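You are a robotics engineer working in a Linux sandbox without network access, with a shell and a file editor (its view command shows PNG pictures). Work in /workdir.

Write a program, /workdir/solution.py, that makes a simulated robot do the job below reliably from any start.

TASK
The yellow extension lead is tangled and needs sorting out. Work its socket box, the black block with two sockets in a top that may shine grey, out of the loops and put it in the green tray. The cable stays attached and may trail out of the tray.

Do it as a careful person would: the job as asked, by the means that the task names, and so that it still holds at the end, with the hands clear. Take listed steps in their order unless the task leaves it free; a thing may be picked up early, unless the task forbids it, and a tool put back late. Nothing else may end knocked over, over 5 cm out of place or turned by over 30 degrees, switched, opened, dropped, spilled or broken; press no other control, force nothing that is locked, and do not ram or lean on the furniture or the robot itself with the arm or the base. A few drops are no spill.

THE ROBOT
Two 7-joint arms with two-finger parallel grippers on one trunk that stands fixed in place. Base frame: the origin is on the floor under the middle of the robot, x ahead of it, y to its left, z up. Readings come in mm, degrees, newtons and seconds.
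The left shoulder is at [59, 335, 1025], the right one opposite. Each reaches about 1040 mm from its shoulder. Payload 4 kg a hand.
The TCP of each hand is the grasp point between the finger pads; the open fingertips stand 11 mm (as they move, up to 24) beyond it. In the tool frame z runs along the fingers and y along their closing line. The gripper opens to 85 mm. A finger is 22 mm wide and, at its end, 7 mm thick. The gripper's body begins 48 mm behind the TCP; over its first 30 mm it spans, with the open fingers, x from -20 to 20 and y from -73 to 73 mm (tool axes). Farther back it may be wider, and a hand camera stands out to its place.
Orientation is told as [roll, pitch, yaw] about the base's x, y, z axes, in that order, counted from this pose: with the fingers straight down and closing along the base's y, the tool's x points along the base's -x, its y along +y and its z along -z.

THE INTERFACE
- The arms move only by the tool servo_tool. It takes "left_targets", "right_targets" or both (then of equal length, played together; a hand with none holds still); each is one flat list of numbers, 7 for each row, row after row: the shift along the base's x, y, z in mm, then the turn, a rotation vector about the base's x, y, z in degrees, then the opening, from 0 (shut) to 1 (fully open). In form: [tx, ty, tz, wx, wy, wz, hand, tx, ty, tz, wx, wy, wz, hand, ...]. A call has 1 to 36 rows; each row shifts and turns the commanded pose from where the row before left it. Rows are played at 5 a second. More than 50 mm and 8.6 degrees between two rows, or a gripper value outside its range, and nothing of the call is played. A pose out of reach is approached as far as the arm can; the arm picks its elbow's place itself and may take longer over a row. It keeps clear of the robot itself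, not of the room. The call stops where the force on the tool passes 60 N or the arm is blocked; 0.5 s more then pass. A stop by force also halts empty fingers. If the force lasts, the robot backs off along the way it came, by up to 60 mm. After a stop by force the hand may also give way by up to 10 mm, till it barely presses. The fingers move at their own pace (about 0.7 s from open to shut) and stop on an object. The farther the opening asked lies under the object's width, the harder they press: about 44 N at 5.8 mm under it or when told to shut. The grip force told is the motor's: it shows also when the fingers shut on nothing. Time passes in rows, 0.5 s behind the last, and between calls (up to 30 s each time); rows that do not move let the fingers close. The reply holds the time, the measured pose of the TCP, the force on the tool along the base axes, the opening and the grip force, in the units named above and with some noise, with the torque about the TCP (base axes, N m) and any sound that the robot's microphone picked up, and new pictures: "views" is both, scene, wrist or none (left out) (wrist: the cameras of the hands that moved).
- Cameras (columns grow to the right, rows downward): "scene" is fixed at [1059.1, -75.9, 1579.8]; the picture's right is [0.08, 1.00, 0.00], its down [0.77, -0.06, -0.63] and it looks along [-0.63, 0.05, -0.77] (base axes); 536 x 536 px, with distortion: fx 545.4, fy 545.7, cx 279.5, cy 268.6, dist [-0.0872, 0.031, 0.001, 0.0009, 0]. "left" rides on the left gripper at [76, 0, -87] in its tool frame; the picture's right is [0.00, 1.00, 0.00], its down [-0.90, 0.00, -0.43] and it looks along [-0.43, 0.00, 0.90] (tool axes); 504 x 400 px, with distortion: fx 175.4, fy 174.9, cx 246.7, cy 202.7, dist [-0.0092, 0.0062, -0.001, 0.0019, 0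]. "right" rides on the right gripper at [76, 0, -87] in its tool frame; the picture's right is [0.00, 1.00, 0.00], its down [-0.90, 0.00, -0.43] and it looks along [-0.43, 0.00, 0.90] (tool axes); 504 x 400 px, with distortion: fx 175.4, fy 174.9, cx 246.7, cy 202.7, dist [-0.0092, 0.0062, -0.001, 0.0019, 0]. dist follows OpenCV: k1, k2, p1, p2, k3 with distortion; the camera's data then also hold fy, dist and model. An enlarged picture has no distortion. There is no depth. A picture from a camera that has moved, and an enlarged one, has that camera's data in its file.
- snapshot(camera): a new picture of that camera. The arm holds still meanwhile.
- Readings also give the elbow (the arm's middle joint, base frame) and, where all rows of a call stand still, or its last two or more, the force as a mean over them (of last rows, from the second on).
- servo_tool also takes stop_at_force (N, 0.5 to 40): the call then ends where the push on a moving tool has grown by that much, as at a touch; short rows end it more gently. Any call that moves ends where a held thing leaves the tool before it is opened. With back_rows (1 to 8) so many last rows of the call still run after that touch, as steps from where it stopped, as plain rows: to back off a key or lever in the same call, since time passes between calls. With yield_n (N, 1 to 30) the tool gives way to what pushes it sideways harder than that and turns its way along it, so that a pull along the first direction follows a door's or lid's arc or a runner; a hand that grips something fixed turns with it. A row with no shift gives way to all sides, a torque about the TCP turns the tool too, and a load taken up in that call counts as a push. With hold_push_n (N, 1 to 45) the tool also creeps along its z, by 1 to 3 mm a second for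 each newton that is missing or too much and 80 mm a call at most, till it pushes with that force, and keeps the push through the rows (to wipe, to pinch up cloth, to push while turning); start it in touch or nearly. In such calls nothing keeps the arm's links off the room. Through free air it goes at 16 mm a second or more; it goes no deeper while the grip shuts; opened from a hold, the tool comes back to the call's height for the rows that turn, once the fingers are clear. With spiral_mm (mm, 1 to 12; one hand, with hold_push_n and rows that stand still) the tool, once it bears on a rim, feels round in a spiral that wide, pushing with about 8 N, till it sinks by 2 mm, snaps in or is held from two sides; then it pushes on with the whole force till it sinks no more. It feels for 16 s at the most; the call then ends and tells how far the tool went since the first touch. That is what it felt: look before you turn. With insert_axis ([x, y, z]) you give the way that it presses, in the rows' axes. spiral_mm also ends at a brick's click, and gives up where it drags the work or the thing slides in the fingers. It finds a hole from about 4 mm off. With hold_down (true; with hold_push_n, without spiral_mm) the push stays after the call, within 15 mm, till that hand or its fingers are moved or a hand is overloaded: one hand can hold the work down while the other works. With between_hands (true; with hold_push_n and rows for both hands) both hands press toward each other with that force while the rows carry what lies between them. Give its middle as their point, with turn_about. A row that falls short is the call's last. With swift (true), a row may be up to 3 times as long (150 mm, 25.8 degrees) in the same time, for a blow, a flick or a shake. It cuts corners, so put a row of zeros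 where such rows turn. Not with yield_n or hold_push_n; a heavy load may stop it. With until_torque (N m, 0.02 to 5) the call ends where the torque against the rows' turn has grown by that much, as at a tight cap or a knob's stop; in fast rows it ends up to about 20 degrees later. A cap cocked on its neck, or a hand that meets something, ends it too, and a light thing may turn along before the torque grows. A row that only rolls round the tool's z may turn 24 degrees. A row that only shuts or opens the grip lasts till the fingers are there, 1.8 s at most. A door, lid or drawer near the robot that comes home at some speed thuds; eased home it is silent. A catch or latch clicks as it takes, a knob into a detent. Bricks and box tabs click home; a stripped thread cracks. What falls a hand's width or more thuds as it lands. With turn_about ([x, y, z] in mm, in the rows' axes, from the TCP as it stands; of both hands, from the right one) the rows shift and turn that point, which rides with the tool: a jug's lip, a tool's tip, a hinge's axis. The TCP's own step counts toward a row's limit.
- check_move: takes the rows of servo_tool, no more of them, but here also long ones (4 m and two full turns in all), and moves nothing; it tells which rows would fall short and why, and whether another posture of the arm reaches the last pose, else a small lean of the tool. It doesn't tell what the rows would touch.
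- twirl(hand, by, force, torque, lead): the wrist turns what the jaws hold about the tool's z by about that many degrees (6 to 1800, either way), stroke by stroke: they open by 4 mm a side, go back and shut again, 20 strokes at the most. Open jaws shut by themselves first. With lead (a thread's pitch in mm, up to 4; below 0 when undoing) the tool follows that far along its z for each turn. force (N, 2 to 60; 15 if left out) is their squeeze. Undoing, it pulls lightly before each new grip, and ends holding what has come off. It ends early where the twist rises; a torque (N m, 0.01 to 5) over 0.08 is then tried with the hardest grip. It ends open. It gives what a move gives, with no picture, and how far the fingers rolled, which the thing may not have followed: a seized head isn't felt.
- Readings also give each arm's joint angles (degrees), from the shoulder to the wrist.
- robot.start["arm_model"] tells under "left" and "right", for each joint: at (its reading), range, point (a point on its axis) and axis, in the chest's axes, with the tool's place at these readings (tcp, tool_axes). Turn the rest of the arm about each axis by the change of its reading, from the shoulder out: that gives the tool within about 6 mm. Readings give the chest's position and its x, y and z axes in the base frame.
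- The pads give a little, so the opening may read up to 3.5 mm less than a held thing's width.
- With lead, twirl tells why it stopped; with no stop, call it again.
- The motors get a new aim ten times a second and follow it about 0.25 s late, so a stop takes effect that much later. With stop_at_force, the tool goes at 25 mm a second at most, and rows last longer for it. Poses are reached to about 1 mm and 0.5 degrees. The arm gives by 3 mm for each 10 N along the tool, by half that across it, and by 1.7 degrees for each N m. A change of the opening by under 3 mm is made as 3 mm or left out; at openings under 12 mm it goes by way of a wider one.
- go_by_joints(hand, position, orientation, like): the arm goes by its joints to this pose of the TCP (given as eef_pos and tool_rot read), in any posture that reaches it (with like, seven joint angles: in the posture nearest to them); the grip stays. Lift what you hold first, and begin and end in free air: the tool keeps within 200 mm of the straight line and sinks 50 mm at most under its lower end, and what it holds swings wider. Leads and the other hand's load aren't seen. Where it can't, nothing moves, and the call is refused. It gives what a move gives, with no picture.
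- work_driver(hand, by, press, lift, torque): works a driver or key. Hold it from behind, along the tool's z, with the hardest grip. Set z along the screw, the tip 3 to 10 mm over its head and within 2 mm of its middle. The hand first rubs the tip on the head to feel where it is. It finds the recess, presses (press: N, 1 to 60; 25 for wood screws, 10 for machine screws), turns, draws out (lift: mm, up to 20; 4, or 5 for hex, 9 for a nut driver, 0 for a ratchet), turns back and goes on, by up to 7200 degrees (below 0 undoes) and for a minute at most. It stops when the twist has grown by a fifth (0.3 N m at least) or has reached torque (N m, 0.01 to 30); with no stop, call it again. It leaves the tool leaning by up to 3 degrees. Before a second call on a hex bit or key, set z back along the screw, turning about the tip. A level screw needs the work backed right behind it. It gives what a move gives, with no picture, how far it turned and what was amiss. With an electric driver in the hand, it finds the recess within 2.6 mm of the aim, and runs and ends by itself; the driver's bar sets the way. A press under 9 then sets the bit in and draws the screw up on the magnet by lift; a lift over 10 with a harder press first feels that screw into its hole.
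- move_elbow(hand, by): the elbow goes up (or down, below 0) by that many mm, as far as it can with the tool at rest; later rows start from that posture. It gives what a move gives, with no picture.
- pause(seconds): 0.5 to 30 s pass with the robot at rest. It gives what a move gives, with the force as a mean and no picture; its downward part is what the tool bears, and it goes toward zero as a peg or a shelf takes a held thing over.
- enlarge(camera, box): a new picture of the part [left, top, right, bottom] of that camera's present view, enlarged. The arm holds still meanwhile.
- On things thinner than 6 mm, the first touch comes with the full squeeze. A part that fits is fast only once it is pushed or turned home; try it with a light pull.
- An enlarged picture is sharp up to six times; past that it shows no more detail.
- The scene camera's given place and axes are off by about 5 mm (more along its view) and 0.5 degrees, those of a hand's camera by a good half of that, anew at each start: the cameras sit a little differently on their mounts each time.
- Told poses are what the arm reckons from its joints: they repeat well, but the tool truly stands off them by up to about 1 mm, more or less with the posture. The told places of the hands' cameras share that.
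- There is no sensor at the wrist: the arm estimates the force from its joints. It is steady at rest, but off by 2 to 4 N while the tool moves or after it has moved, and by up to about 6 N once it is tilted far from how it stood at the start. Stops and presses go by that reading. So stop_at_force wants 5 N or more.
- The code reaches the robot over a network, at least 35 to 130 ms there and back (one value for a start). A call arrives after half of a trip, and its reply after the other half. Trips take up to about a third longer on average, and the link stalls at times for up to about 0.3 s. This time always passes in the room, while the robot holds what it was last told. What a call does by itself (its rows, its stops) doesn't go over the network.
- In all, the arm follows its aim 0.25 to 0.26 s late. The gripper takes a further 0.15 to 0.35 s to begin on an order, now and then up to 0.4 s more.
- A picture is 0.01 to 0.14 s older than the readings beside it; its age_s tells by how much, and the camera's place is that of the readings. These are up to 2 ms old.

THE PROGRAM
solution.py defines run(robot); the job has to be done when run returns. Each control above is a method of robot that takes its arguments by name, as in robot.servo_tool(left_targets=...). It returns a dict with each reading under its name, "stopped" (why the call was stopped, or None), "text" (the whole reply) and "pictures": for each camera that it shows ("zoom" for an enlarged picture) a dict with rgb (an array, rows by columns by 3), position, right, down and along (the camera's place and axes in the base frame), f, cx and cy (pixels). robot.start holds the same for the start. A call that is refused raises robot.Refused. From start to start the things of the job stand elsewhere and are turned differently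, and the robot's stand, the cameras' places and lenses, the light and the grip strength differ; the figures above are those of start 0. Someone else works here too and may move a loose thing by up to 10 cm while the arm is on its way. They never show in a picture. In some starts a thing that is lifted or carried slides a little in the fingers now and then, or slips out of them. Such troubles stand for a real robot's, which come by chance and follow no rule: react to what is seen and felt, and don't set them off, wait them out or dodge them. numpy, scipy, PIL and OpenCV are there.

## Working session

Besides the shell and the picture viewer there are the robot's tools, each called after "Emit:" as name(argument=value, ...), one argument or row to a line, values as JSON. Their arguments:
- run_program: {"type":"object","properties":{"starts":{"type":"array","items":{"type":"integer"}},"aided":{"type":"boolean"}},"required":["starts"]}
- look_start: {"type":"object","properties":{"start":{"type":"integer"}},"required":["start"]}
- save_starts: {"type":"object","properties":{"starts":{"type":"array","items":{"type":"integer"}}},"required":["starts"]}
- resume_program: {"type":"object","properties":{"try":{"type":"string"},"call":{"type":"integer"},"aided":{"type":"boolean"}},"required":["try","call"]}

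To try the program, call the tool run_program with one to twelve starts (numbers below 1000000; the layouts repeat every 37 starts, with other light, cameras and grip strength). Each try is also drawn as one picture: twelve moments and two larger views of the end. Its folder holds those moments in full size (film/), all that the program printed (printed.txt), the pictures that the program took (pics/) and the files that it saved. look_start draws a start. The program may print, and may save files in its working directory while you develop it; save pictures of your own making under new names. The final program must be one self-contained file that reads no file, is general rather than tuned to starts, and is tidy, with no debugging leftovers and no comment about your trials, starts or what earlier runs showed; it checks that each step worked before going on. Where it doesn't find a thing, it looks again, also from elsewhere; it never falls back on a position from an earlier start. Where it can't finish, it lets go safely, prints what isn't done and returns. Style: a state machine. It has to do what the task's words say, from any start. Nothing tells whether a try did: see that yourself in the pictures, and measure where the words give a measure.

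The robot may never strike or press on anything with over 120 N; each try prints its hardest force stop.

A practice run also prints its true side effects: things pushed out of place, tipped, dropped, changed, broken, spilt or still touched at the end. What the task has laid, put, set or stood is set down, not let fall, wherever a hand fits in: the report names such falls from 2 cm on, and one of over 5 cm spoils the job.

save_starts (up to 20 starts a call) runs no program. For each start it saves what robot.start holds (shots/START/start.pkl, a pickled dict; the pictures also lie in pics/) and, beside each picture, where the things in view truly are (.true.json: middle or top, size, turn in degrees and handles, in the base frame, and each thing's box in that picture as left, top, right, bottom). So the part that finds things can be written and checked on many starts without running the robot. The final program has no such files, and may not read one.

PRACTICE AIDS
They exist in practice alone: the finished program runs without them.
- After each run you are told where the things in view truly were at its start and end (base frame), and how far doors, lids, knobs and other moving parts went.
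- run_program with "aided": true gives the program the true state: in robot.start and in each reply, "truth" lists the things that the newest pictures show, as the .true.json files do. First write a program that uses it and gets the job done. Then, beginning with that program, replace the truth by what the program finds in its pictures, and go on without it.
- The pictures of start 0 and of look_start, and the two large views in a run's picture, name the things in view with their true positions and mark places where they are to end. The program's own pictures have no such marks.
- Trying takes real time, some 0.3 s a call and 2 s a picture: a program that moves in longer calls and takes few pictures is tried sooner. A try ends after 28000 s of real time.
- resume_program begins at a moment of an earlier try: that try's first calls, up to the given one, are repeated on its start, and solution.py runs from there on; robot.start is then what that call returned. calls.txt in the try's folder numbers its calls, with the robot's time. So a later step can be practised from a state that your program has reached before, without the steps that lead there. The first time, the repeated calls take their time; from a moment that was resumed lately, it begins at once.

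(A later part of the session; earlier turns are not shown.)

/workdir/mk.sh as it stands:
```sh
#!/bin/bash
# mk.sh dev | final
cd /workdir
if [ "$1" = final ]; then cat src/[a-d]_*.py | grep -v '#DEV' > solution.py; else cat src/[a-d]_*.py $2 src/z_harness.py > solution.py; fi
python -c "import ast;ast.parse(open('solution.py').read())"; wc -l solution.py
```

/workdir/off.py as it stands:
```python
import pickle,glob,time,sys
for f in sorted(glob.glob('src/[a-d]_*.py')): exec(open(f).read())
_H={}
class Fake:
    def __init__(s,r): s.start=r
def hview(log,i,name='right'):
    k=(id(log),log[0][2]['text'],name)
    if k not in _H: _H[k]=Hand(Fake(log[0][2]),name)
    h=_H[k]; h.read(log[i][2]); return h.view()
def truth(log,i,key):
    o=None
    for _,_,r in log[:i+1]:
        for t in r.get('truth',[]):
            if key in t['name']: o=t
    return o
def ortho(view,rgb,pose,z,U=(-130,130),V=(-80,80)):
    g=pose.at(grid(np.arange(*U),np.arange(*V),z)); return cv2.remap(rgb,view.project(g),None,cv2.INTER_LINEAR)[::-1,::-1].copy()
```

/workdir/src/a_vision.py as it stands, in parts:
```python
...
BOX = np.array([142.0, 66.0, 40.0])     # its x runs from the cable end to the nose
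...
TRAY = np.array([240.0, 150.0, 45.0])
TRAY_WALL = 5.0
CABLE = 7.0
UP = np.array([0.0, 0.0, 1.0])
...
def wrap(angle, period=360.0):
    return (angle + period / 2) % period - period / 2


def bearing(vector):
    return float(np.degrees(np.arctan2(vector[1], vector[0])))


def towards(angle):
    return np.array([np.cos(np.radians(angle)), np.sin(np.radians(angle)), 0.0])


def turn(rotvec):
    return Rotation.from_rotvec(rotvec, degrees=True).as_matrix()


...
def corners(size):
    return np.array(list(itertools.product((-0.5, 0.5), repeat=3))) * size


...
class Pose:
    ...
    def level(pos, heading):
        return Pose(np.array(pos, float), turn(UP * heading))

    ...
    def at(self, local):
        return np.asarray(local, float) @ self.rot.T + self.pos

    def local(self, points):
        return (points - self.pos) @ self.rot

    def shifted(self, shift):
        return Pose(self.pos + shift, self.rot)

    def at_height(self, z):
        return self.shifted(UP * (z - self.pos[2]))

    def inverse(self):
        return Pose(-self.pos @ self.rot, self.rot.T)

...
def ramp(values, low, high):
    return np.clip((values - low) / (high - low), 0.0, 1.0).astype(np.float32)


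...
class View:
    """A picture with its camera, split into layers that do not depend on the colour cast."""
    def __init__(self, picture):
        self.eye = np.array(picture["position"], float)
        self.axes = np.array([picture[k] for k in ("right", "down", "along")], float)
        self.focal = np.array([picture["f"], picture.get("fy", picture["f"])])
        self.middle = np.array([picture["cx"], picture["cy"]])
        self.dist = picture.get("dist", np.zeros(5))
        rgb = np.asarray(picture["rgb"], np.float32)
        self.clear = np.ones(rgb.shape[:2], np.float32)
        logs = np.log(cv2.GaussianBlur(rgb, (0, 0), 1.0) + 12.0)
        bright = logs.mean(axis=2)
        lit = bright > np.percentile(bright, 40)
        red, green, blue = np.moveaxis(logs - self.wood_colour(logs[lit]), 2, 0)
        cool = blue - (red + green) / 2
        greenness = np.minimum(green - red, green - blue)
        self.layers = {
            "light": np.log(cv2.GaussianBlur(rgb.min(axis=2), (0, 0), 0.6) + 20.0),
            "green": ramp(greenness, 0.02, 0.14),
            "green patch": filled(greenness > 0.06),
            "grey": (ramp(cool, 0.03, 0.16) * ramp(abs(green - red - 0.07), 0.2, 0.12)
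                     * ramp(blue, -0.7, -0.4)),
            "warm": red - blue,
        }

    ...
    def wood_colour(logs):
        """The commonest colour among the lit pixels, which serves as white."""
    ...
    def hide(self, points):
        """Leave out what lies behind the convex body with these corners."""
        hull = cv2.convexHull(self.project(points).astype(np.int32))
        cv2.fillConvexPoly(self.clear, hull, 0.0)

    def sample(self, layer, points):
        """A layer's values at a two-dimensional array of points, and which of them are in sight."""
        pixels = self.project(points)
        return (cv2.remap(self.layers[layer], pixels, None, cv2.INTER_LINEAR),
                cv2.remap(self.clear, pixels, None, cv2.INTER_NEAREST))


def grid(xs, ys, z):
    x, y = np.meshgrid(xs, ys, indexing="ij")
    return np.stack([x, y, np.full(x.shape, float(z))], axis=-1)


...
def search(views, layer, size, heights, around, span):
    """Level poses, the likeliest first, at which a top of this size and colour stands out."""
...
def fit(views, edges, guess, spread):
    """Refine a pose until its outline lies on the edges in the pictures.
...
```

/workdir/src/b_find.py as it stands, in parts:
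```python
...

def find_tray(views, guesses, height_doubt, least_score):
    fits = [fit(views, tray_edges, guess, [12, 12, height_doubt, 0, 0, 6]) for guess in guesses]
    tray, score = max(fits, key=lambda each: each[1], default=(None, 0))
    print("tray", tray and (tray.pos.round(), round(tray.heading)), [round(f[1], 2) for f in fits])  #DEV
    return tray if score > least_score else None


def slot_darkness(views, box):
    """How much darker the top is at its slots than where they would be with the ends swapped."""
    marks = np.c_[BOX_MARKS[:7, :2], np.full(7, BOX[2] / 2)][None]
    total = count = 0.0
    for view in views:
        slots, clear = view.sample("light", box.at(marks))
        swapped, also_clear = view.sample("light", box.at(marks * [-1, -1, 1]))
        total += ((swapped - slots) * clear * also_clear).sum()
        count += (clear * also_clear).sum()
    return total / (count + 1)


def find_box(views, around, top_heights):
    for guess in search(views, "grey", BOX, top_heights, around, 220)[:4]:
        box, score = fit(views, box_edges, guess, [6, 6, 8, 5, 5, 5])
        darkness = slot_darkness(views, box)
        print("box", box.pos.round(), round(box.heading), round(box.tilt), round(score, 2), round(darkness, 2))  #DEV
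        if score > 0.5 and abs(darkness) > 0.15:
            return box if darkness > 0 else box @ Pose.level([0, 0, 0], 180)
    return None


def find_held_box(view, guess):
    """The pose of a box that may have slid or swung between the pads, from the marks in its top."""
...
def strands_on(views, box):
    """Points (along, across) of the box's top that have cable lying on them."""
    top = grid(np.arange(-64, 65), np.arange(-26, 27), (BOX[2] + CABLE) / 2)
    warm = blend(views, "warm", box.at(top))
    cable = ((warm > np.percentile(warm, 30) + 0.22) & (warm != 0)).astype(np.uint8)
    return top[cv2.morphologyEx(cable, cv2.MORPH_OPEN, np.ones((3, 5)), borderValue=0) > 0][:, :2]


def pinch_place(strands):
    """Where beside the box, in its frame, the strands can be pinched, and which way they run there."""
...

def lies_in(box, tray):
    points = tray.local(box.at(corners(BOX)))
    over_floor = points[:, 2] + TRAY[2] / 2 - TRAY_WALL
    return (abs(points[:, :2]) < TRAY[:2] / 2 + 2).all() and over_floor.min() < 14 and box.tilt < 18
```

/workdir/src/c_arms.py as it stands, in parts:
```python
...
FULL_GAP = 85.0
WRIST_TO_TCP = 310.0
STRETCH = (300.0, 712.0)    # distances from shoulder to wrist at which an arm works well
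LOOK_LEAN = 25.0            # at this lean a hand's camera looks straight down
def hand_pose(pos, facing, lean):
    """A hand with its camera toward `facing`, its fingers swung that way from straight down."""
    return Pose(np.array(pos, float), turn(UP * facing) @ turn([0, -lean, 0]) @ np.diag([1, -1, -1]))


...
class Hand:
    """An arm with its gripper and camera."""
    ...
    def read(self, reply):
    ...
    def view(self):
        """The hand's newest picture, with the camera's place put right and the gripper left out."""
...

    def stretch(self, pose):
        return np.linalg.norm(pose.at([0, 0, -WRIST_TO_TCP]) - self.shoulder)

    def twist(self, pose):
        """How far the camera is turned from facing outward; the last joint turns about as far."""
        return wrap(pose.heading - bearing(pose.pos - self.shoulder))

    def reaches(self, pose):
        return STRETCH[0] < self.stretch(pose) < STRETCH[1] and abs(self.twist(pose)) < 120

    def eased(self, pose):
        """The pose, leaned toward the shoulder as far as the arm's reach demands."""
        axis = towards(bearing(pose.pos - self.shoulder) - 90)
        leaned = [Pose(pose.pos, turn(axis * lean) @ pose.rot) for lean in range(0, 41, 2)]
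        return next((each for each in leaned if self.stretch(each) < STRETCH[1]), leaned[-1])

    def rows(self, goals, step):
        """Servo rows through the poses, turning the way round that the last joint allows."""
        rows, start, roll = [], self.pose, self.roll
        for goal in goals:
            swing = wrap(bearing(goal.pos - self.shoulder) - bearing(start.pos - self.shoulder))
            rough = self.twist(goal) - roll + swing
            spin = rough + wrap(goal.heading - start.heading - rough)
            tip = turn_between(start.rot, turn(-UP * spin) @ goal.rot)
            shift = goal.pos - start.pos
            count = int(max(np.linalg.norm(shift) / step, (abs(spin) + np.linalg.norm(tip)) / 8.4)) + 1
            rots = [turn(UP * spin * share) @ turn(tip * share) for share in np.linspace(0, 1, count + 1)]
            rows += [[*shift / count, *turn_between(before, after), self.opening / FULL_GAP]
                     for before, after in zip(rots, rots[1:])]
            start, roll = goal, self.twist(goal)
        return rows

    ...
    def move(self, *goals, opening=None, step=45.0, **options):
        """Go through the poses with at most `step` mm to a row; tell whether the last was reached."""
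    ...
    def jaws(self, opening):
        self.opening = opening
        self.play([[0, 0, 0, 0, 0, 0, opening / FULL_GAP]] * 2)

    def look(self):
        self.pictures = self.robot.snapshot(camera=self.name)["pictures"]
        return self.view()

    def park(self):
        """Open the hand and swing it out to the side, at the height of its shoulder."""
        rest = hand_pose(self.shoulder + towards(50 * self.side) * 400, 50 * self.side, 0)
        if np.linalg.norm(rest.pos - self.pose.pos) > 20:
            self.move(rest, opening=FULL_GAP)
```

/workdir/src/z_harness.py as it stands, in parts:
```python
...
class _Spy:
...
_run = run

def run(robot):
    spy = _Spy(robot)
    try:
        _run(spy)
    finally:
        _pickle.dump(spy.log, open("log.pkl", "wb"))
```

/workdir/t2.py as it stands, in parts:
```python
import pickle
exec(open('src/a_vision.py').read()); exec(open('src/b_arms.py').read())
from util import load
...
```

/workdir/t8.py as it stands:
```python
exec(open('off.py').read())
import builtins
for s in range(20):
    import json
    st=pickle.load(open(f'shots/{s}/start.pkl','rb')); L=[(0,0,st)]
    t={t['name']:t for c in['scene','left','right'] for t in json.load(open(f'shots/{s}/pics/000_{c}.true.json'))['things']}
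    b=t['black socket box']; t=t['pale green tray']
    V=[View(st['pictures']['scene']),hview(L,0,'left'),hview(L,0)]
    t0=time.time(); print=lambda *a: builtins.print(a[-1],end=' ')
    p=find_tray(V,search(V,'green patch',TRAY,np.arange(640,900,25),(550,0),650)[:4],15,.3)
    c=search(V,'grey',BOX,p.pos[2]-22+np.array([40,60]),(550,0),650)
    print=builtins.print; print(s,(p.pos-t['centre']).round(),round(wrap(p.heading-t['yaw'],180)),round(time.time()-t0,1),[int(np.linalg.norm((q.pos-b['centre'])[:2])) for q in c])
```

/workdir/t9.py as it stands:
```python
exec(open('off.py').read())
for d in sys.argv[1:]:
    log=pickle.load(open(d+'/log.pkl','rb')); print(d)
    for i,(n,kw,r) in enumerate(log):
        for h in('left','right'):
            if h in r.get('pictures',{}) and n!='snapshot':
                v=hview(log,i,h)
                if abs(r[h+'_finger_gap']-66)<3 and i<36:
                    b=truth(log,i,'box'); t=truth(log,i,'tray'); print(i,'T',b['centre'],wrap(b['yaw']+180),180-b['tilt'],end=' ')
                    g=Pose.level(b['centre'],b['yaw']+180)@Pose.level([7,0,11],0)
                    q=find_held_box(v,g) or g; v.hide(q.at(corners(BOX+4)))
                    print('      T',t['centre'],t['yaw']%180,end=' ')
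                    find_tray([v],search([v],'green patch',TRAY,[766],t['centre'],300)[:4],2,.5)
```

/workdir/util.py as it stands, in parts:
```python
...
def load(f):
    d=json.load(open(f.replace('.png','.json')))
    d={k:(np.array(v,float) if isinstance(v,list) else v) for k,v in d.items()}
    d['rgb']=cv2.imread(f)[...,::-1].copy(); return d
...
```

```bash
cd /workdir && cat > t10.py <<'E'
exec(open('off.py').read())
import json
def feats(p,pts):
    v=View(p); logs=np.log(cv2.GaussianBlur(p['rgb'].astype('f4'),(0,0),1)+12); br=logs.mean(2); lit=br>np.percentile(br,40)
    r,g,b=np.moveaxis(logs-v.wood_colour(logs[lit]),2,0); v.layers.update(cool=b-(r+g)/2,gr=g-r,b=b.copy())
    o=[]
    for P in pts:
        c=v.sample('b',P)[1]>0
        o.append(' '.join('%5.2f'%np.median(v.sample(k,P)[0][c]) for k in('cool','gr','b')) if c.mean()>.5 else ' '*17)
    return ' | '.join(o)
for s in range(0,20):
    st=pickle.load(open(f'shots/{s}/start.pkl','rb'))
    t={t['name']:t for c in['scene','left','right'] for t in json.load(open(f'shots/{s}/pics/000_{c}.true.json'))['things']}
    B=Pose.level(t['black socket box']['centre'],23); top=B.at(grid(np.arange(-25,55,3),np.arange(-18,19,3),20))
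    tab=B.pos+grid(np.arange(-150,-60,5),np.arange(250,700,9),-34)
    print(s,'  ||  '.join(feats(st['pictures'][c],[top,tab]) for c in('scene','right','left')))
E
python t10.py
```

```text
0  0.12  0.07  0.04 | -0.00  0.00 -0.17  ||   0.14  0.07  0.17 |  0.02  0.02 -0.12  ||   0.10  0.05  0.20 | -0.01 -0.00 -0.06
1  0.16  0.09  0.04 |  0.06  0.04 -0.19  ||   0.13  0.07  0.21 |  0.01  0.01 -0.03  ||                    | -0.01 -0.00 -0.04
2  0.09  0.05 -0.02 | -0.05  0.02 -0.28  ||   0.15  0.08  0.22 | -0.03  0.16 -0.13  ||   0.09  0.05  0.30 | -0.04  0.05 -0.12
3  0.12  0.07  0.07 |  0.00  0.00 -0.13  ||   0.10  0.05  0.14 | -0.01 -0.00 -0.09  ||   0.09  0.04  0.23 | -0.01 -0.00 -0.07
4  0.11  0.06  0.14 | -0.01 -0.00 -0.16  ||   0.11  0.05  0.21 | -0.00 -0.00 -0.08  ||   0.10  0.05  0.31 | -0.00 -0.00  0.00
5  0.12  0.07  0.00 |  0.01  0.01 -0.30  ||   0.14  0.08  0.33 |  0.02  0.02  0.01  ||   0.10  0.05  0.34 | -0.01 -0.00 -0.01
6  0.16  0.09  0.07 |  0.06  0.03 -0.19  ||   0.12  0.06  0.23 |  0.01  0.00 -0.08  ||   0.10  0.05  0.35 |  0.00 -0.00  0.04
7  0.10  0.06 -0.07 | -0.02 -0.01 -0.30  ||   0.13  0.07  0.22 |  0.02  0.01 -0.08  ||   0.10  0.05  0.27 | -0.01 -0.00 -0.05
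8  0.09  0.06 -0.03 | -0.02 -0.00 -0.31  ||   0.10  0.05  0.23 | -0.01 -0.00 -0.09  ||   0.10  0.05  0.32 | -0.01 -0.00 -0.01
9  0.15  0.08  0.08 |  0.03  0.13 -0.15  ||   0.12  0.07  0.14 | -0.06  0.14 -0.14  ||   0.10  0.05  0.20 | -0.05  0.12 -0.05
10  0.15  0.08  0.11 |  0.03  0.02 -0.22  ||   0.05  0.03 -1.20 |                    ||   0.10  0.05  0.32 | -0.01  0.00 -0.05
11  0.08  0.06 -0.37 | -0.04 -0.00 -0.66  ||   0.16  0.09  0.21 |                    ||   0.09  0.04  0.33 | -0.01 -0.00 -0.04
12  0.11  0.05  0.18 | -0.00  0.00 -0.06  ||   0.14  0.08  0.17 |  0.03  0.02 -0.05  ||   0.05 -0.01 -0.77 | -0.01 -0.00 -0.01
13  0.08  0.05 -0.16 | -0.03 -0.01 -0.40  ||   0.11  0.05  0.16 | -0.00 -0.00 -0.10  ||   0.10  0.05  0.26 | -0.00 -0.01 -0.03
14  0.14  0.08  0.05 |  0.02  0.03 -0.17  ||   0.11  0.06  0.19 | -0.03  0.08 -0.13  ||   0.10  0.05  0.30 | -0.02  0.01  0.00
15  0.09  0.05 -0.03 | -0.03 -0.01 -0.28  ||   0.11  0.06  0.17 | -0.00 -0.00 -0.07  ||   0.11  0.05  0.24 | -0.01 -0.00  0.01
16  0.11  0.06  0.06 | -0.01  0.00 -0.23  ||   0.14  0.07  0.23 | -0.00  0.02 -0.11  ||   0.10  0.05  0.29 | -0.02  0.00 -0.06
17  0.17  0.09 -0.04 |  0.06  0.04 -0.21  ||   0.15  0.08  0.19 |  0.04  0.04 -0.09  ||   0.10  0.05  0.27 | -0.01  0.00 -0.07
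18  0.06  0.04  0.10 | -0.04 -0.00 -0.22  ||   0.12  0.06  0.15 |  0.00  0.01 -0.10  ||   0.10  0.05  0.25 | -0.01 -0.00 -0.08
19  0.18  0.10  0.11 |  0.08  0.04 -0.13  ||   0.15  0.08  0.23 |  0.04  0.03 -0.06  ||   0.01 -0.03 -1.22 | -0.00 -0.00 -0.00
```

```bash
cd /workdir && python - <<'E'
s=open('src/a_vision.py').read()
a=s.index('            "grey": ('); b=s.index('            "warm"')
s=s[:a]+'''            "grey": (ramp(cool, 0.02, 0.13) * ramp(cool, 0.32, 0.22)
                     * ramp(abs(green - red - 0.07), 0.13, 0.07) * ramp(blue, -0.8, -0.2)),
'''+s[b:]
open('src/a_vision.py','w').write(s)
s=open('src/b_find.py').read()
s=s.replace(s[s.index('def find_tray'):s.index('def slot_darkness')],'''def green_overlap(views, tray):
    """How well the green in sight at and round the tray fills just its opening, from 0 to 1."""
    plane = grid(np.arange(-200, 201, 8), np.arange(-160, 161, 8), TRAY[2] / 2)
    inside = (abs(plane) <= TRAY / 2).all(axis=2)
    green, clear = np.moveaxis([view.sample("green patch", tray.at(plane)) for view in views], 1, 0)
    return (green * inside * clear).sum() / ((np.maximum(green, inside) * clear).sum() + 20)


def find_tray(views, guesses, height_doubt, least_score):
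    fits = [fit(views, tray_edges, guess, [12, 12, height_doubt, 0, 0, 6]) for guess in guesses]
    scores = [score * green_overlap(views, tray) for tray, score in fits]
    print("tray", fits and (fits[np.argmax(scores)][0].pos.round(), round(fits[np.argmax(scores)][0].heading)), np.round(scores, 2))  #DEV
    return fits[np.argmax(scores)][0] if max(scores, default=0) > least_score else None


''')
open('src/b_find.py','w').write(s)
E
python t8.py;  python t9.py runs/012_* | grep tray | cut -c1-130
```

```text
[0.53 0.15 0.11 0.1 ] 0 [-1.  1. -2.] 0 1.8 [12, 15, 27, 939, 1093, 991]
[0.5  0.11 0.12 0.14] 1 [-1.  2.  0.] -1 2.0 [9, 9, 829, 17, 591, 850]
[0.44 0.06 0.09 0.07] 2 [  6.  -1. -15.] 0 1.6 [22, 35, 42]
[0.44 0.13 0.1  0.46] 3 [-4.  8. -2.] 0 1.9 [26, 929, 608, 603, 22, 598]
[0.51 0.12 0.14 0.08] 4 [-4. -1. -2.] 0 2.1 [6, 759, 1005, 11, 22, 960]
[0.6  0.12 0.12 0.05] 5 [0. 1. 2.] 0 1.8 [13, 15, 20, 851]
[0.54 0.13 0.08 0.54] 6 [-2. -2.  4.] 1 1.7 [4, 855, 644, 11, 23, 646]
[0.49 0.13 0.17 0.1 ] 7 [-4. -7. 15.] 2 2.2 [4, 15, 27]
[0.44 0.11 0.11 0.08] 8 [-1.  1. 10.] 0 1.9 [17, 15, 18, 388, 428, 399]
[0.56 0.07 0.13 0.12] 9 [ 1.  4. -3.] 1 1.8 [13, 654, 22, 700, 579, 548]
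[0.44 0.44 0.13 0.09] 10 [-3. -2.  5.] 0 1.7 [16, 16, 22, 871, 863, 891]
[0.63 0.14 0.12 0.14] 11 [-2. -2. -4.] 0 1.9 [6, 37, 12]
[0.51 0.1  0.12 0.09] 12 [-4. -2. -0.] -1 1.8 [5, 22, 590, 608, 19, 611]
[0.6  0.07 0.18 0.59] 13 [-2. -7.  9.] 0 1.8 [6, 13, 15, 294]
[0.49 0.21 0.13 0.09] 14 [-4.  3.  2.] 0 1.6 [7, 568, 9, 798, 701, 615]
[0.53 0.53 0.06 0.11] 15 [ 2. -1.  4.] 0 1.7 [18, 18, 17]
[0.34 0.1  0.33 0.07] 16 [-10.  -3.   4.] 1 1.5 [7, 4, 646, 647, 15, 859]
[0.39 0.13 0.12 0.11] 17 [-0.  1.  4.] 0 1.7 [12, 9, 706, 20, 520, 559]
[0.31 0.34 0.1  0.11] 18 [-1.  1. 15.] 1 1.6 [23, 14, 18, 746]
[0.48 0.11 0.15 0.02] 19 [-3.  3. -2.] 1 1.6 [13, 11, 574, 15, 578, 709]
      T [424.0, 194.0, 742.0] 32.0 tray (array([425., 195., 741.]), 33) [0.75 0.17 0.29 0.05]
      T [424.0, 191.0, 742.0] 33.0 tray (array([426., 194., 738.]), 32) [0.17 0.17 0.38 0.6 ]
      T [464.0, 358.0, 742.0] 172.0 tray (array([465., 358., 740.]), -8) [0.74 0.74 0.03 0.33]
      T [464.0, 358.0, 742.0] 172.0 tray (array([465., 357., 740.]), 172) [0.75 0.04 0.16 0.12]
      T [463.0, 356.0, 742.0] 173.0 tray (array([464., 354., 740.]), 174) [0.28 0.16 0.65 0.12]
      T [329.0, 19.0, 742.0] 84.0 tray (array([327.,  17., 741.]), 85) [0.75 0.18 0.06 0.27]
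      T [319.0, 75.0, 742.0] 84.0 tray (array([318.,  76., 741.]), 85) [0.7  0.17 0.19 0.18]
      T [306.0, -37.0, 742.0] 96.0 tray (array([302., -30., 740.]), 97) [0.01 0.   0.52 0.02]
      T [565.0, 30.0, 794.0] 104.0 tray (array([493., 146., 745.]), 127) [0.33 0.33 0.01 0.07]
      T [411.0, 51.0, 798.0] 127.0 tray (array([316., 117., 744.]), 145) [0.19 0.06 0.04 0.02]
      T [561.0, 144.0, 742.0] 78.0 tray (array([562., 144., 741.]), 78) [0.77 0.19 0.19 0.39]
      T [495.0, 245.0, 742.0] 66.0 tray (array([495., 245., 741.]), 66) [0.71 0.54 0.22 0.12]
      T [633.0, 58.0, 742.0] 139.0 tray (array([631.,  61., 740.]), 139) [0.66 0.49 0.03 0.49]
      T [666.0, 86.0, 742.0] 145.0 tray (array([667.,  89., 740.]), 146) [0.62 0.09 0.03 0.46]
      T [659.0, 51.0, 742.0] 142.0 tray (array([660.,  52., 740.]), 142) [0.7  0.43 0.05 0.44]
```

```bash
cd /workdir && python - <<'E'
s=open('src/c_arms.py').read()
s=s.replace(s[s.index('    def stretch('):s.index('    def twist(')],'''    def has_room(self, pose):
        """Whether the wrist is then at a good distance from its shoulder and clear of the other."""
        wrist = pose.at([0, 0, -WRIST_TO_TCP])
        return (STRETCH[0] < np.linalg.norm(wrist - self.shoulder) < STRETCH[1]
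                and np.linalg.norm(wrist[:2] - self.shoulder[:2] * [1, -1]) > 170)

''')
s=s.replace('STRETCH[0] < self.stretch(pose) < STRETCH[1] and abs(self.twist(pose)) < 120','self.has_room(pose) and abs(self.twist(pose)) < 120')
s=s.replace(s[s.index('    def eased('):s.index('    def rows(')],'''    def eased(self, pose):
        """The pose, leaned toward or away from the shoulder as far as the arm's reach demands."""
        axis = towards(bearing(pose.pos - self.shoulder) - 90)
        leaned = (Pose(pose.pos, turn(axis * lean) @ pose.rot)
                  for lean in sorted(range(-24, 37, 2), key=abs))
        return next(filter(self.has_room, leaned), pose)

    def distance(self, place):
        return np.linalg.norm(place - self.shoulder)

''')
open('src/c_arms.py','w').write(s)
s=open('src/b_find.py').read()
s=s[:s.index('def lies_in')]+'''def lies_in(box, tray):
    """Whether the box is within the tray's walls, down on its floor, its middle under the rim."""
    points = tray.local(box.at(corners(BOX)))
    over_floor = points[:, 2].min() + TRAY[2] / 2 - TRAY_WALL
    return ((abs(points[:, :2]) < TRAY[:2] / 2 + 2).all() and over_floor < 10
            and points[:, 2].mean() < TRAY[2] / 2)
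'''
s=s.replace('around, 220)[:4]','around, 220)')
open('src/b_find.py','w').write(s)
E
cat > src/d_job.py <<'E'


# ---------------------------------------------------------------- the job

class State(Enum):
    SURVEY = auto()
    MEASURE_TRAY = auto()
    INSPECT = auto()
    UNLOOP = auto()
    GRASP = auto()
    CARRY = auto()
    AIM = auto()
    SET_DOWN = auto()
    DONE = auto()
    GIVE_UP = auto()


MOST_VISITS = {State.SURVEY: 6, State.MEASURE_TRAY: 6, State.INSPECT: 25, State.UNLOOP: 6,
               State.GRASP: 9, State.CARRY: 12, State.AIM: 12, State.SET_DOWN: 8}
VANTAGES = ((-10, 480), (25, 420), (-25, 400))      # outward bearing and distance from a shoulder
BOX_LOOKS = ((-150, 40, 120), (-70, -60, 110), (-10, 45, 110))      # the TCP, from the thing
TRAY_LOOKS = ((-110, -50, 190), (-70, 50, 190))
CARRY_HEIGHT = TRAY[2] + BOX[2] / 2 + 35            # of the box's middle over the table


class Job:
    def __init__(self, robot):
        self.robot = robot
        self.hands = [Hand(robot, "right"), Hand(robot, "left")]
        self.hand = self.hands[0]
        self.visits = Counter()
        self.tray = self.box = None
        self.sightings = []     # places where the box may be, still to be inspected
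        self.strands = None     # what lies on the box
        self.tangle = None      # where the cable leads
        self.held = None        # the box's pose in the frame of the hand that holds it
        self.spot = None        # where the box is to be set down

    def run(self):
        state = State.SURVEY
        while state not in (State.DONE, State.GIVE_UP):
            self.visits[state] += 1
            print(state.name)
            if self.visits[state] > MOST_VISITS[state]:
                print("This step has been tried too often.")
                state = State.GIVE_UP
                continue
            try:
                state = getattr(self, state.name.lower())()
            except self.robot.Refused as refusal:
                print("The robot refused a move:", refusal)
                state = State.GIVE_UP
        getattr(self, state.name.lower())()

    # -------- states

    def survey(self):
        """Sight the tray and the box from afar, from new places each time."""
        if self.visits[State.SURVEY] == 1:
            scene = self.robot.start["pictures"]["scene"]
        else:
            angle, distance = VANTAGES[(self.visits[State.SURVEY] - 2) % len(VANTAGES)]
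            for hand in (self.hand, self.other_hand):
                facing = angle * hand.side
                hand.move(hand_pose(hand.shoulder + towards(facing) * distance, facing, 35),
                          opening=FULL_GAP, views="wrist")
            scene = self.robot.snapshot(camera="scene")["pictures"]["scene"]
        views = [View(scene)] + [hand.view() for hand in self.hands]
        ahead, span = (550, 0), 650
        guesses = search(views, "green patch", TRAY, np.arange(640, 900, 25), ahead, span)
        tray = find_tray(views, guesses[:4], height_doubt=15, least_score=0.2)
        if tray is None:
            return State.SURVEY
        self.tray, self.sightings = tray, []
        for guess in search(views, "grey", BOX, self.table + np.array([40, 60]), ahead, span):
            new = all(np.linalg.norm(guess.pos - place) > 120 for place in self.sightings)
            if new and self.plan_looks(guess.pos, BOX_LOOKS):
                self.sightings.append(guess.pos)
        return State.MEASURE_TRAY if self.sightings else State.SURVEY

    def measure_tray(self):
        """Look at the tray from close by, which also tells the table's height."""
        self.hand = min(self.hands, key=lambda hand: hand.distance(self.tray.pos))
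        views = self.look_closely(self.tray.pos, TRAY_LOOKS)
        if not (views and self.update_tray(views, height_doubt=12)):
            return State.SURVEY
        self.hand = min(self.hands, key=lambda hand: hand.distance(self.sightings[0]))
        self.other_hand.park()
        return State.INSPECT

    def inspect(self):
        """Look at the box from close by and decide what it needs."""
        place = self.sightings.pop(0)
        views = self.look_closely(place, BOX_LOOKS)
        self.box = find_box(views, place, self.table + np.arange(30, 81, 10)) if views else None
        if self.box is None:
            return State.INSPECT if self.sightings else State.SURVEY
        self.sightings = [self.box.pos]
        if np.linalg.norm((self.box.pos - place)[:2]) > 60:
            return State.INSPECT
        if self.tangle is None:
            self.tangle = self.box.pos
        self.strands = strands_on(views, self.box)
        print("strands", len(self.strands), len(self.strands) and (self.strands.min(0), self.strands.max(0)))  #DEV
        if (self.strands[:, 0] < 30).sum() > 40:
            return State.UNLOOP
        if np.linalg.norm(self.box.pos - self.tray.pos) < 150:
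            for view in views:
                view.hide(self.box.at(corners(BOX + 4)))
            if not self.update_tray(views):
                return State.SURVEY
            if lies_in(self.box, self.tray):
                return State.DONE
        return State.GRASP

    def unloop(self):
        """Pinch the strands that lie on the box, lift them over its nose and lay them down there."""
        hand, box = self.hand, Pose.level(self.box.pos, self.box.heading)
        (u, v, z), facing = pinch_place(self.strands)
        print("pinch", round(u), v, z, round(facing))  #DEV
        square, nose = np.sign(facing) * 90, BOX[0] / 2

        def beside(along, height, facing):
            return hand.eased(box @ hand_pose([along, v, z + height], facing, 0))

        if (hand.move(beside(u, 75, facing), beside(u, 40, facing), opening=51)
                and hand.move(beside(u, 0, facing), step=10, stop_at_force=10)):
            hand.jaws(0)
        if hand.opening == 0 and 1.5 < hand.gap < 4 * CABLE:
            hand.move(beside(u + 3, 50, facing), beside((u + nose + 60) / 2, 60, facing),
                      beside(nose + 60, 50, square), beside(nose + 40, -8, square), step=12)
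            hand.jaws(34)
            hand.move(beside(nose + 14, -14, square), opening=FULL_GAP, step=10)
            hand.move(beside(nose - 10, 80, square), step=12)
        else:
            hand.jaws(51)
            hand.move(beside(u, 80, facing), step=12)
        return State.INSPECT

    def grasp(self):
        """Take the box by its long sides, in a way that also reaches the tray, and lift it."""
        choice = self.choose_grip()
        if choice is None:
            print("The socket box is out of reach.")
            return State.GIVE_UP
        hand, grip = choice
        if hand is not self.hand:
            self.hand.park()
            self.hand = hand
        pose = self.box @ grip
        hand.move(hand.eased(pose.shifted(UP * 110)), pose.shifted(UP * 60), opening=FULL_GAP, views="wrist")
        box, score = fit([hand.view()], box_edges, self.box, [3, 3, 1.5, 1, 1, 2])
        print("recheck", (box.pos - self.box.pos).round(1), round(score, 2))  #DEV
        if score < 0.45 or np.linalg.norm(box.pos - self.box.pos) > 10:
            return State.INSPECT
        if hand.move(box @ grip, step=10, stop_at_force=10):
            hand.jaws(0)
        if not self.holding:
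            self.let_go()
            return State.INSPECT
        self.held = grip.inverse()
        level = Pose.level(box.pos, box.heading)
        lifted = (level @ Pose.level([30, 0, 0], 0)).at_height(self.table + CARRY_HEIGHT + 15)
        self.move_box(level.shifted(UP * 35), lifted, step=10)
        return State.CARRY if self.holding else self.lost()

    def carry(self):
        """Bring the box, nose first, to just short of its place."""
        self.spot = self.tray_spot() or self.handover_spot()
        if self.spot is None:
            print("There is no place within reach to set the socket box down.")
            return State.GIVE_UP
        height, box = self.table + CARRY_HEIGHT, self.hand.pose @ self.held
        short = towards(self.spot.heading) * 70 + towards(bearing(self.spot.pos - self.tangle)) * 60
        path = [self.spot.shifted(-short).at_height(height)]
        corner = self.bench_corner()
        if corner.local(box.pos)[0] < -150:
            halfway = Pose.level((box.pos + corner.pos) / 2, corner.heading)
            path[:0] = [halfway.at_height(box.pos[2]), corner.at_height(height)]
        self.move_box(*path, step=18, views="wrist")
        return State.AIM if self.holding else self.lost()

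    def aim(self):
        """See how the box sits in the fingers and where the tray stands now."""
        view, before = self.held_view(), self.tray
        if not self.update_tray([view]) and lies_in(self.spot, before):
            scene = View(self.robot.snapshot(camera="scene")["pictures"]["scene"])
            self.update_tray([view, scene, self.other_hand.look()], least_score=0.2)
            return State.CARRY
        if np.linalg.norm(self.tray.pos - before.pos) > 35:
            print("The tray has moved.")
            return State.CARRY
        self.spot = self.tray_spot() or self.handover_spot()
        return State.SET_DOWN if self.spot else State.CARRY

    def set_down(self):
        """Lower the box until it is borne, and let go only if it has come all the way down."""
        spot, into_tray = self.spot, lies_in(self.spot, self.tray)
        touched = False
        if self.move_box(spot.shifted(UP * (TRAY[2] + 15)), step=15):
            self.move_box(spot.shifted(-UP * 15), step=5, stop_at_force=8, views="wrist")
            touched = bool(self.hand.stopped)
        if not self.holding:
            return self.lost()
        if touched:
            self.update_tray([self.held_view()])
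        box = self.hand.pose @ self.held
        if touched and box.pos[2] < spot.pos[2] + 15 and lies_in(box, self.tray) == into_tray:
            self.let_go()
            self.sightings = [box.pos]
            return State.INSPECT
        self.move_box(Pose.level(box.pos, box.heading).at_height(self.table + CARRY_HEIGHT), step=15)
        return State.CARRY

    def done(self):
        self.hand.park()
        print("The socket box is out of the loops and lies in the tray.")

    def give_up(self):
        if self.holding:
            self.hand.move(self.hand.pose.at_height(self.table + 10), step=5, stop_at_force=8)
        self.let_go()
        print("Not done: the socket box has not been seen to lie in the green tray.")

    # -------- helpers

    @property
    def other_hand(self):
        return self.hands[self.hand is self.hands[0]]

    @property
    def table(self):
        return self.tray.pos[2] - TRAY[2] / 2

    @property
    def holding(self):
        return self.hand.opening == 0 and abs(self.hand.gap - BOX[1]) < 3.6

    def plan_looks(self, place, offsets):
        """A hand, if possible the one at work, and poses from which it sees the place."""
        plans = []
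        for hand, twist in itertools.product(self.hands, (0, -45, 45, -85, 85)):
            frame = Pose.level(place, bearing(place - hand.shoulder) + twist * hand.side)
            looks = [hand.eased(frame @ hand_pose(offset, 0, LOOK_LEAN)) for offset in offsets]
            if all(map(hand.reaches, looks)):
                slant = max(abs(look.tilt - LOOK_LEAN) for look in looks)
                plans.append((slant + abs(twist) / 8 + 25 * (hand is not self.hand), hand, looks))
        return cheapest(plans)

    def look_closely(self, place, offsets):
        self.hand, looks = self.plan_looks(place, offsets) or (self.hand, [])
        if np.linalg.norm((self.other_hand.pose.pos - place)[:2]) < 350:
            self.other_hand.park()
        views = []
        for pose in looks:
            self.hand.move(pose, opening=FULL_GAP, views="wrist")
            views.append(self.hand.view())
        return views

    def update_tray(self, views, height_doubt=0, least_score=0.45):
        guesses = search(views, "green patch", TRAY, [self.table + TRAY[2]], self.tray.pos, 300)
        tray = find_tray(views, [self.tray] + guesses[:4], height_doubt, least_score)
        self.tray = tray or self.tray
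        return tray is not None

    def tray_spots(self):
        """Poses of the box in the tray, those with the cable end toward the tangle first.

        The nose goes near a wall, which leaves the cable most room to rise over the rim.
        """
        spots = []
        for end, skew in itertools.product((0, 180), range(-18, 19, 6)):
            length = np.ptp(Pose.level([0, 0, 0], skew).at(corners(BOX))[:, 0])
            place = [(TRAY[0] - length) / 2 - TRAY_WALL - 10, 0, (BOX[2] - TRAY[2]) / 2 + TRAY_WALL]
            spots.append(self.tray @ Pose.level([0, 0, 0], end) @ Pose.level(place, skew))
        away = bearing(self.tray.pos - self.tangle)
        return sorted(spots, key=lambda spot: abs(wrap(spot.heading - away)))

    def tray_spot(self):
        return next(filter(self.can_put, self.tray_spots()), None)

    def handover_spot(self):
        """A place on the table, short of the tray, from which the other hand can take over."""
        heading = bearing(self.tray.pos - self.bench_corner().pos)
        spots = [Pose.level(self.tray.pos - towards(heading) * short, heading + skew)
                 .at_height(self.table + BOX[2] / 2)
                 for short in (240, 290, 340) for skew in (0, -25, 25, -50, 50)]
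        return next(filter(self.can_put, spots), None)

    def bench_corner(self):
        """The box follows the bench sideways up to here, so that it is not carried over the floor."""
        sideways = np.clip(self.tray.pos[1] - self.tangle[1], -290, 290)
        return Pose.level(self.tangle + [0, sideways, 0], np.sign(sideways) * 75)

    def can_put(self, spot):
        return self.hand.reaches(spot @ self.held.inverse())

    def choose_grip(self):
        """A hand and its pose on the box; if possible one that can also put the box in the tray."""
        spots, choices = self.tray_spots(), []
        for hand, facing, lean in itertools.product(self.hands, (0, 180), (35, 45, 20, 5)):
            grip = hand_pose(towards(facing) * -8 + UP * 4, facing, lean)
            if hand.reaches(self.box @ grip):
                sagged = hand_pose(grip.pos, facing, lean - 5)
                rank = next((i for i, spot in enumerate(spots) if hand.reaches(spot @ sagged)), 100)
                cost = rank + 20 * (hand is not self.hand) + abs(lean - 35) / 4 + facing / 20
                choices.append((cost, hand, grip))
        return cheapest(choices)

    def move_box(self, *poses, **options):
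        return self.hand.move(*[self.hand.eased(pose @ self.held.inverse()) for pose in poses], **options)

    def held_view(self):
        """Measure the box's seat in the fingers; give the hand's view with the box left out."""
        view, expected = self.hand.view(), self.hand.pose @ self.held
        box = find_held_box(view, expected) or expected
        self.held = self.hand.pose.inverse() @ box
        view.hide(box.at(corners(BOX + 4)))
        return view

    def let_go(self):
        self.hand.jaws(FULL_GAP)
        pose = self.hand.pose
        self.hand.move(pose.shifted(UP * 70 - pose.rot[:, 2] * 40), step=15)

    def lost(self):
        print("The socket box slipped out of the fingers.")
        box = self.hand.pose @ self.held
        self.sightings = [box.at_height(self.table + BOX[2]).pos]
        self.let_go()
        return State.INSPECT


def cheapest(options):
    """Of tuples that begin with a cost, the rest of the cheapest one, or None."""
    return min(options, key=lambda option: option[0])[1:] if options else None


def run(robot):
    Job(robot).run()
E
python - <<'E'
s=open('/workdir/src/z_harness.py').read()
# keep the tool's reply short: full log goes to a file, only a digest is printed
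s=s.replace('''def run(robot):
    spy = _Spy(robot)
    try:
        _run(spy)
    finally:
''','''def run(robot):
    import io, contextlib
    out = io.StringIO()
    try:
        with contextlib.redirect_stdout(out):
            spy = _Spy(robot)
            _run(spy)
    finally:
        open("full.txt", "w").write(out.getvalue())
        print(" ".join(l for l in out.getvalue().split("\\n") if l[:1].isupper()), "| tilt", spy.T.get("black socket box", {}).get("tilt"), "| short:", out.getvalue().count("out of reach,"))
''')
open('/workdir/src/z_harness.py','w').write(s)
E
./mk.sh dev
```

```text
888 solution.py
```

Emit:
run_program(
  starts=[1,2,3,7,8,12,14,19],
  aided=true,
)

```text
start 1: the program ran to its end; ended at 92 s after 29 calls; force stops 0; side effects: none; picture: runs/013_start1/film.png
truly, at the start (base frame, mm): black socket box middle [683.0, -224.0, 754.0], turned -157.0 degrees; pale green tray middle [421.0, 313.0, 742.0], turned 142.0 degrees; cream plug of the power strip middle [686.0, 465.0, 743.0], turned -139.0 degrees; grey and orange lead of the power strip middle [845.0, 282.0, 735.0]; white power strip middle [841.0, 217.0, 740.0], turned -82.0 degrees
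truly, at the end (base frame, mm): black socket box middle [409.0, 333.0, 756.0], turned -68.0 degrees; pale green tray middle [423.0, 312.0, 742.0], turned 142.0 degrees
truly, parts that move: tool drawer slides from 0 (shut) to 260 (open) mm: 0 at the start, 0 to 0 on the way, 0 at the end
SURVEY MEASURE_TRAY INSPECT UNLOOP INSPECT GRASP CARRY AIM SET_DOWN INSPECT The socket box is out of the loops and lies in the tray. | tilt 170 | short: 0

start 2: the program ran to its end; ended at 84 s after 29 calls; force stops 0; side effects: none; picture: runs/013_start2/film.png
truly, at the start (base frame, mm): black socket box middle [733.0, -224.0, 754.0], turned -157.0 degrees; pale green tray middle [561.0, 144.0, 742.0], turned -102.0 degrees; tool drawer middle [453.0, 294.0, 606.0], slid to 0.0 (shut 0.0, open 260.0); cream plug of the power strip middle [736.0, 465.0, 743.0], turned -139.0 degrees; long orange lead middle [772.0, -283.0, 730.0]
truly, at the end (base frame, mm): black socket box middle [570.0, 170.0, 756.0], turned -89.0 degrees; pale green tray middle [562.0, 142.0, 742.0], turned -102.0 degrees
truly, parts that move: tool drawer slides from 0 (shut) to 260 (open) mm: 0 at the start, 0 to 0 on the way, 0 at the end
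SURVEY MEASURE_TRAY INSPECT UNLOOP INSPECT GRASP CARRY AIM SET_DOWN INSPECT The socket box is out of the loops and lies in the tray. | tilt 170 | short: 0

start 3: the program ran to its end; ended at 156 s after 53 calls; force stops 0; side effects: none; picture: runs/013_start3/film.png
truly, at the start (base frame, mm): black socket box middle [733.0, -224.0, 754.0], turned -157.0 degrees; pale green tray middle [474.0, 431.0, 742.0], turned -73.0 degrees; cream plug of the power strip middle [736.0, 465.0, 743.0], turned -139.0 degrees; long orange lead middle [772.0, -283.0, 730.0]
truly, at the end (base frame, mm): black socket box middle [476.0, 464.0, 756.0], turned -78.0 degrees; pale green tray middle [476.0, 429.0, 742.0], turned -74.0 degrees
truly, parts that move: tool drawer slides from 0 (shut) to 260 (open) mm: 0 at the start, 0 to 0 on the way, 0 at the end
SURVEY MEASURE_TRAY INSPECT UNLOOP INSPECT UNLOOP INSPECT GRASP CARRY AIM SET_DOWN INSPECT GRASP CARRY AIM SET_DOWN INSPECT The socket box is out of the loops and lies in the tray. | tilt 170 | short: 0

start 7: the program ran to its end; ended at 86 s after 29 calls; force stops 0; side effects: none; picture: runs/013_start7/film.png
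truly, at the start (base frame, mm): black socket box middle [683.0, -224.0, 754.0], turned -157.0 degrees; pale green tray middle [322.0, 295.0, 742.0], turned -86.0 degrees; cream plug of the power strip middle [686.0, 465.0, 743.0], turned -139.0 degrees
truly, at the end (base frame, mm): black socket box middle [329.0, 319.0, 755.0], turned -76.0 degrees; pale green tray middle [325.0, 293.0, 742.0], turned -85.0 degrees
truly, parts that move: tool drawer slides from 0 (shut) to 260 (open) mm: 0 at the start, 0 to 0 on the way, 0 at the end
SURVEY MEASURE_TRAY INSPECT UNLOOP INSPECT GRASP CARRY AIM SET_DOWN INSPECT The socket box is out of the loops and lies in the tray. | tilt 171 | short: 0

start 8: the program ran to its end; ended at 93 s after 29 calls; force stops 0; side effects: none; picture: runs/013_start8/film.png
truly, at the start (base frame, mm): black socket box middle [733.0, -324.0, 754.0], turned -157.0 degrees; pale green tray middle [479.0, 309.0, 742.0], turned 76.0 degrees; cream plug of the power strip middle [736.0, 365.0, 743.0], turned -139.0 degrees; long orange lead middle [772.0, -383.0, 730.0]
truly, at the end (base frame, mm): black socket box middle [493.0, 333.0, 753.0], turned -96.0 degrees; pale green tray middle [482.0, 304.0, 742.0], turned 77.0 degrees
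truly, parts that move: tool drawer slides from 0 (shut) to 260 (open) mm: 0 at the start, 0 to 0 on the way, 0 at the end
SURVEY MEASURE_TRAY INSPECT UNLOOP INSPECT GRASP CARRY AIM SET_DOWN INSPECT The socket box is out of the loops and lies in the tray. | tilt 172 | short: 0

start 12: the program ran to its end; ended at 266 s after 97 calls; force stops 0; side effects: none; picture: runs/013_start12/film.png
truly, at the start (base frame, mm): black socket box middle [733.0, -224.0, 754.0], turned -157.0 degrees; pale green tray middle [436.0, 145.0, 742.0], turned 11.0 degrees
truly, at the end (base frame, mm): black socket box middle [483.0, 206.0, 766.0], turned -58.0 degrees; pale green tray middle [451.0, 209.0, 742.0], turned 9.0 degrees; tool drawer middle [453.0, 294.0, 606.0], slid to 0.0 (shut 0.0, open 260.0); white power strip middle [891.0, 217.0, 740.0], turned -82.0 degrees; grey and orange lead of the power strip middle [899.0, 284.0, 734.0]; cream plug of the power strip middle [736.0, 465.0, 743.0], turned -139.0 degrees
truly, parts that move: tool drawer slides from 0 (shut) to 260 (open) mm: 0 at the start, 0 to 0 on the way, 0 at the end
SURVEY MEASURE_TRAY INSPECT UNLOOP INSPECT GRASP CARRY AIM SET_DOWN CARRY AIM The tray has moved. CARRY AIM SET_DOWN INSPECT GRASP CARRY AIM SET_DOWN INSPECT GRASP CARRY AIM SET_DOWN INSPECT GRASP CARRY AIM SET_DOWN INSPECT GRASP CARRY AIM SET_DOWN CARRY AIM SET_DOWN CARRY AIM SET_DOWN INSPECT GRASP CARRY AIM SET_DOWN This step has been tried too often. Not done: the socket box has not been seen to lie in the green tray. | tilt 163 | short: 0

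start 14: the program ran to its end; ended at 149 s after 56 calls; force stops 0; side effects: green tray was pushed out of place; picture: runs/013_start14/film.png
truly, at the start (base frame, mm): black socket box middle [683.0, -224.0, 754.0], turned -157.0 degrees; pale green tray middle [499.0, 267.0, 742.0], turned 3.0 degrees; long orange lead middle [722.0, -283.0, 730.0]
truly, at the end (base frame, mm): black socket box middle [531.0, 16.0, 740.0], turned -157.0 degrees; pale green tray middle [480.0, 191.0, 742.0], turned 23.0 degrees; white power strip middle [841.0, 217.0, 740.0], turned -82.0 degrees
SURVEY MEASURE_TRAY INSPECT UNLOOP INSPECT GRASP CARRY AIM SET_DOWN CARRY AIM SET_DOWN CARRY AIM SET_DOWN CARRY AIM SET_DOWN CARRY AIM SET_DOWN CARRY AIM SET_DOWN CARRY AIM SET_DOWN CARRY AIM SET_DOWN CARRY AIM SET_DOWN This step has been tried too often. Not done: the socket box has not been seen to lie in the green tray. | tilt 180 | short: 0

start 19: the program ran to its end; ended at 89 s after 29 calls; force stops 0; side effects: none; picture: runs/013_start19/film.png
truly, at the start (base frame, mm): black socket box middle [683.0, -274.0, 754.0], turned -157.0 degrees; pale green tray middle [329.0, 19.0, 742.0], turned -96.0 degrees; long orange lead middle [722.0, -333.0, 730.0]
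truly, at the end (base frame, mm): black socket box middle [342.0, 40.0, 756.0], turned -86.0 degrees; pale green tray middle [330.0, 17.0, 742.0], turned -94.0 degrees
truly, parts that move: tool drawer slides from 0 (shut) to 260 (open) mm: 0 at the start, 0 to 0 on the way, 0 at the end
SURVEY MEASURE_TRAY INSPECT UNLOOP INSPECT GRASP CARRY AIM SET_DOWN INSPECT The socket box is out of the loops and lies in the tray. | tilt 170 | short: 0
```

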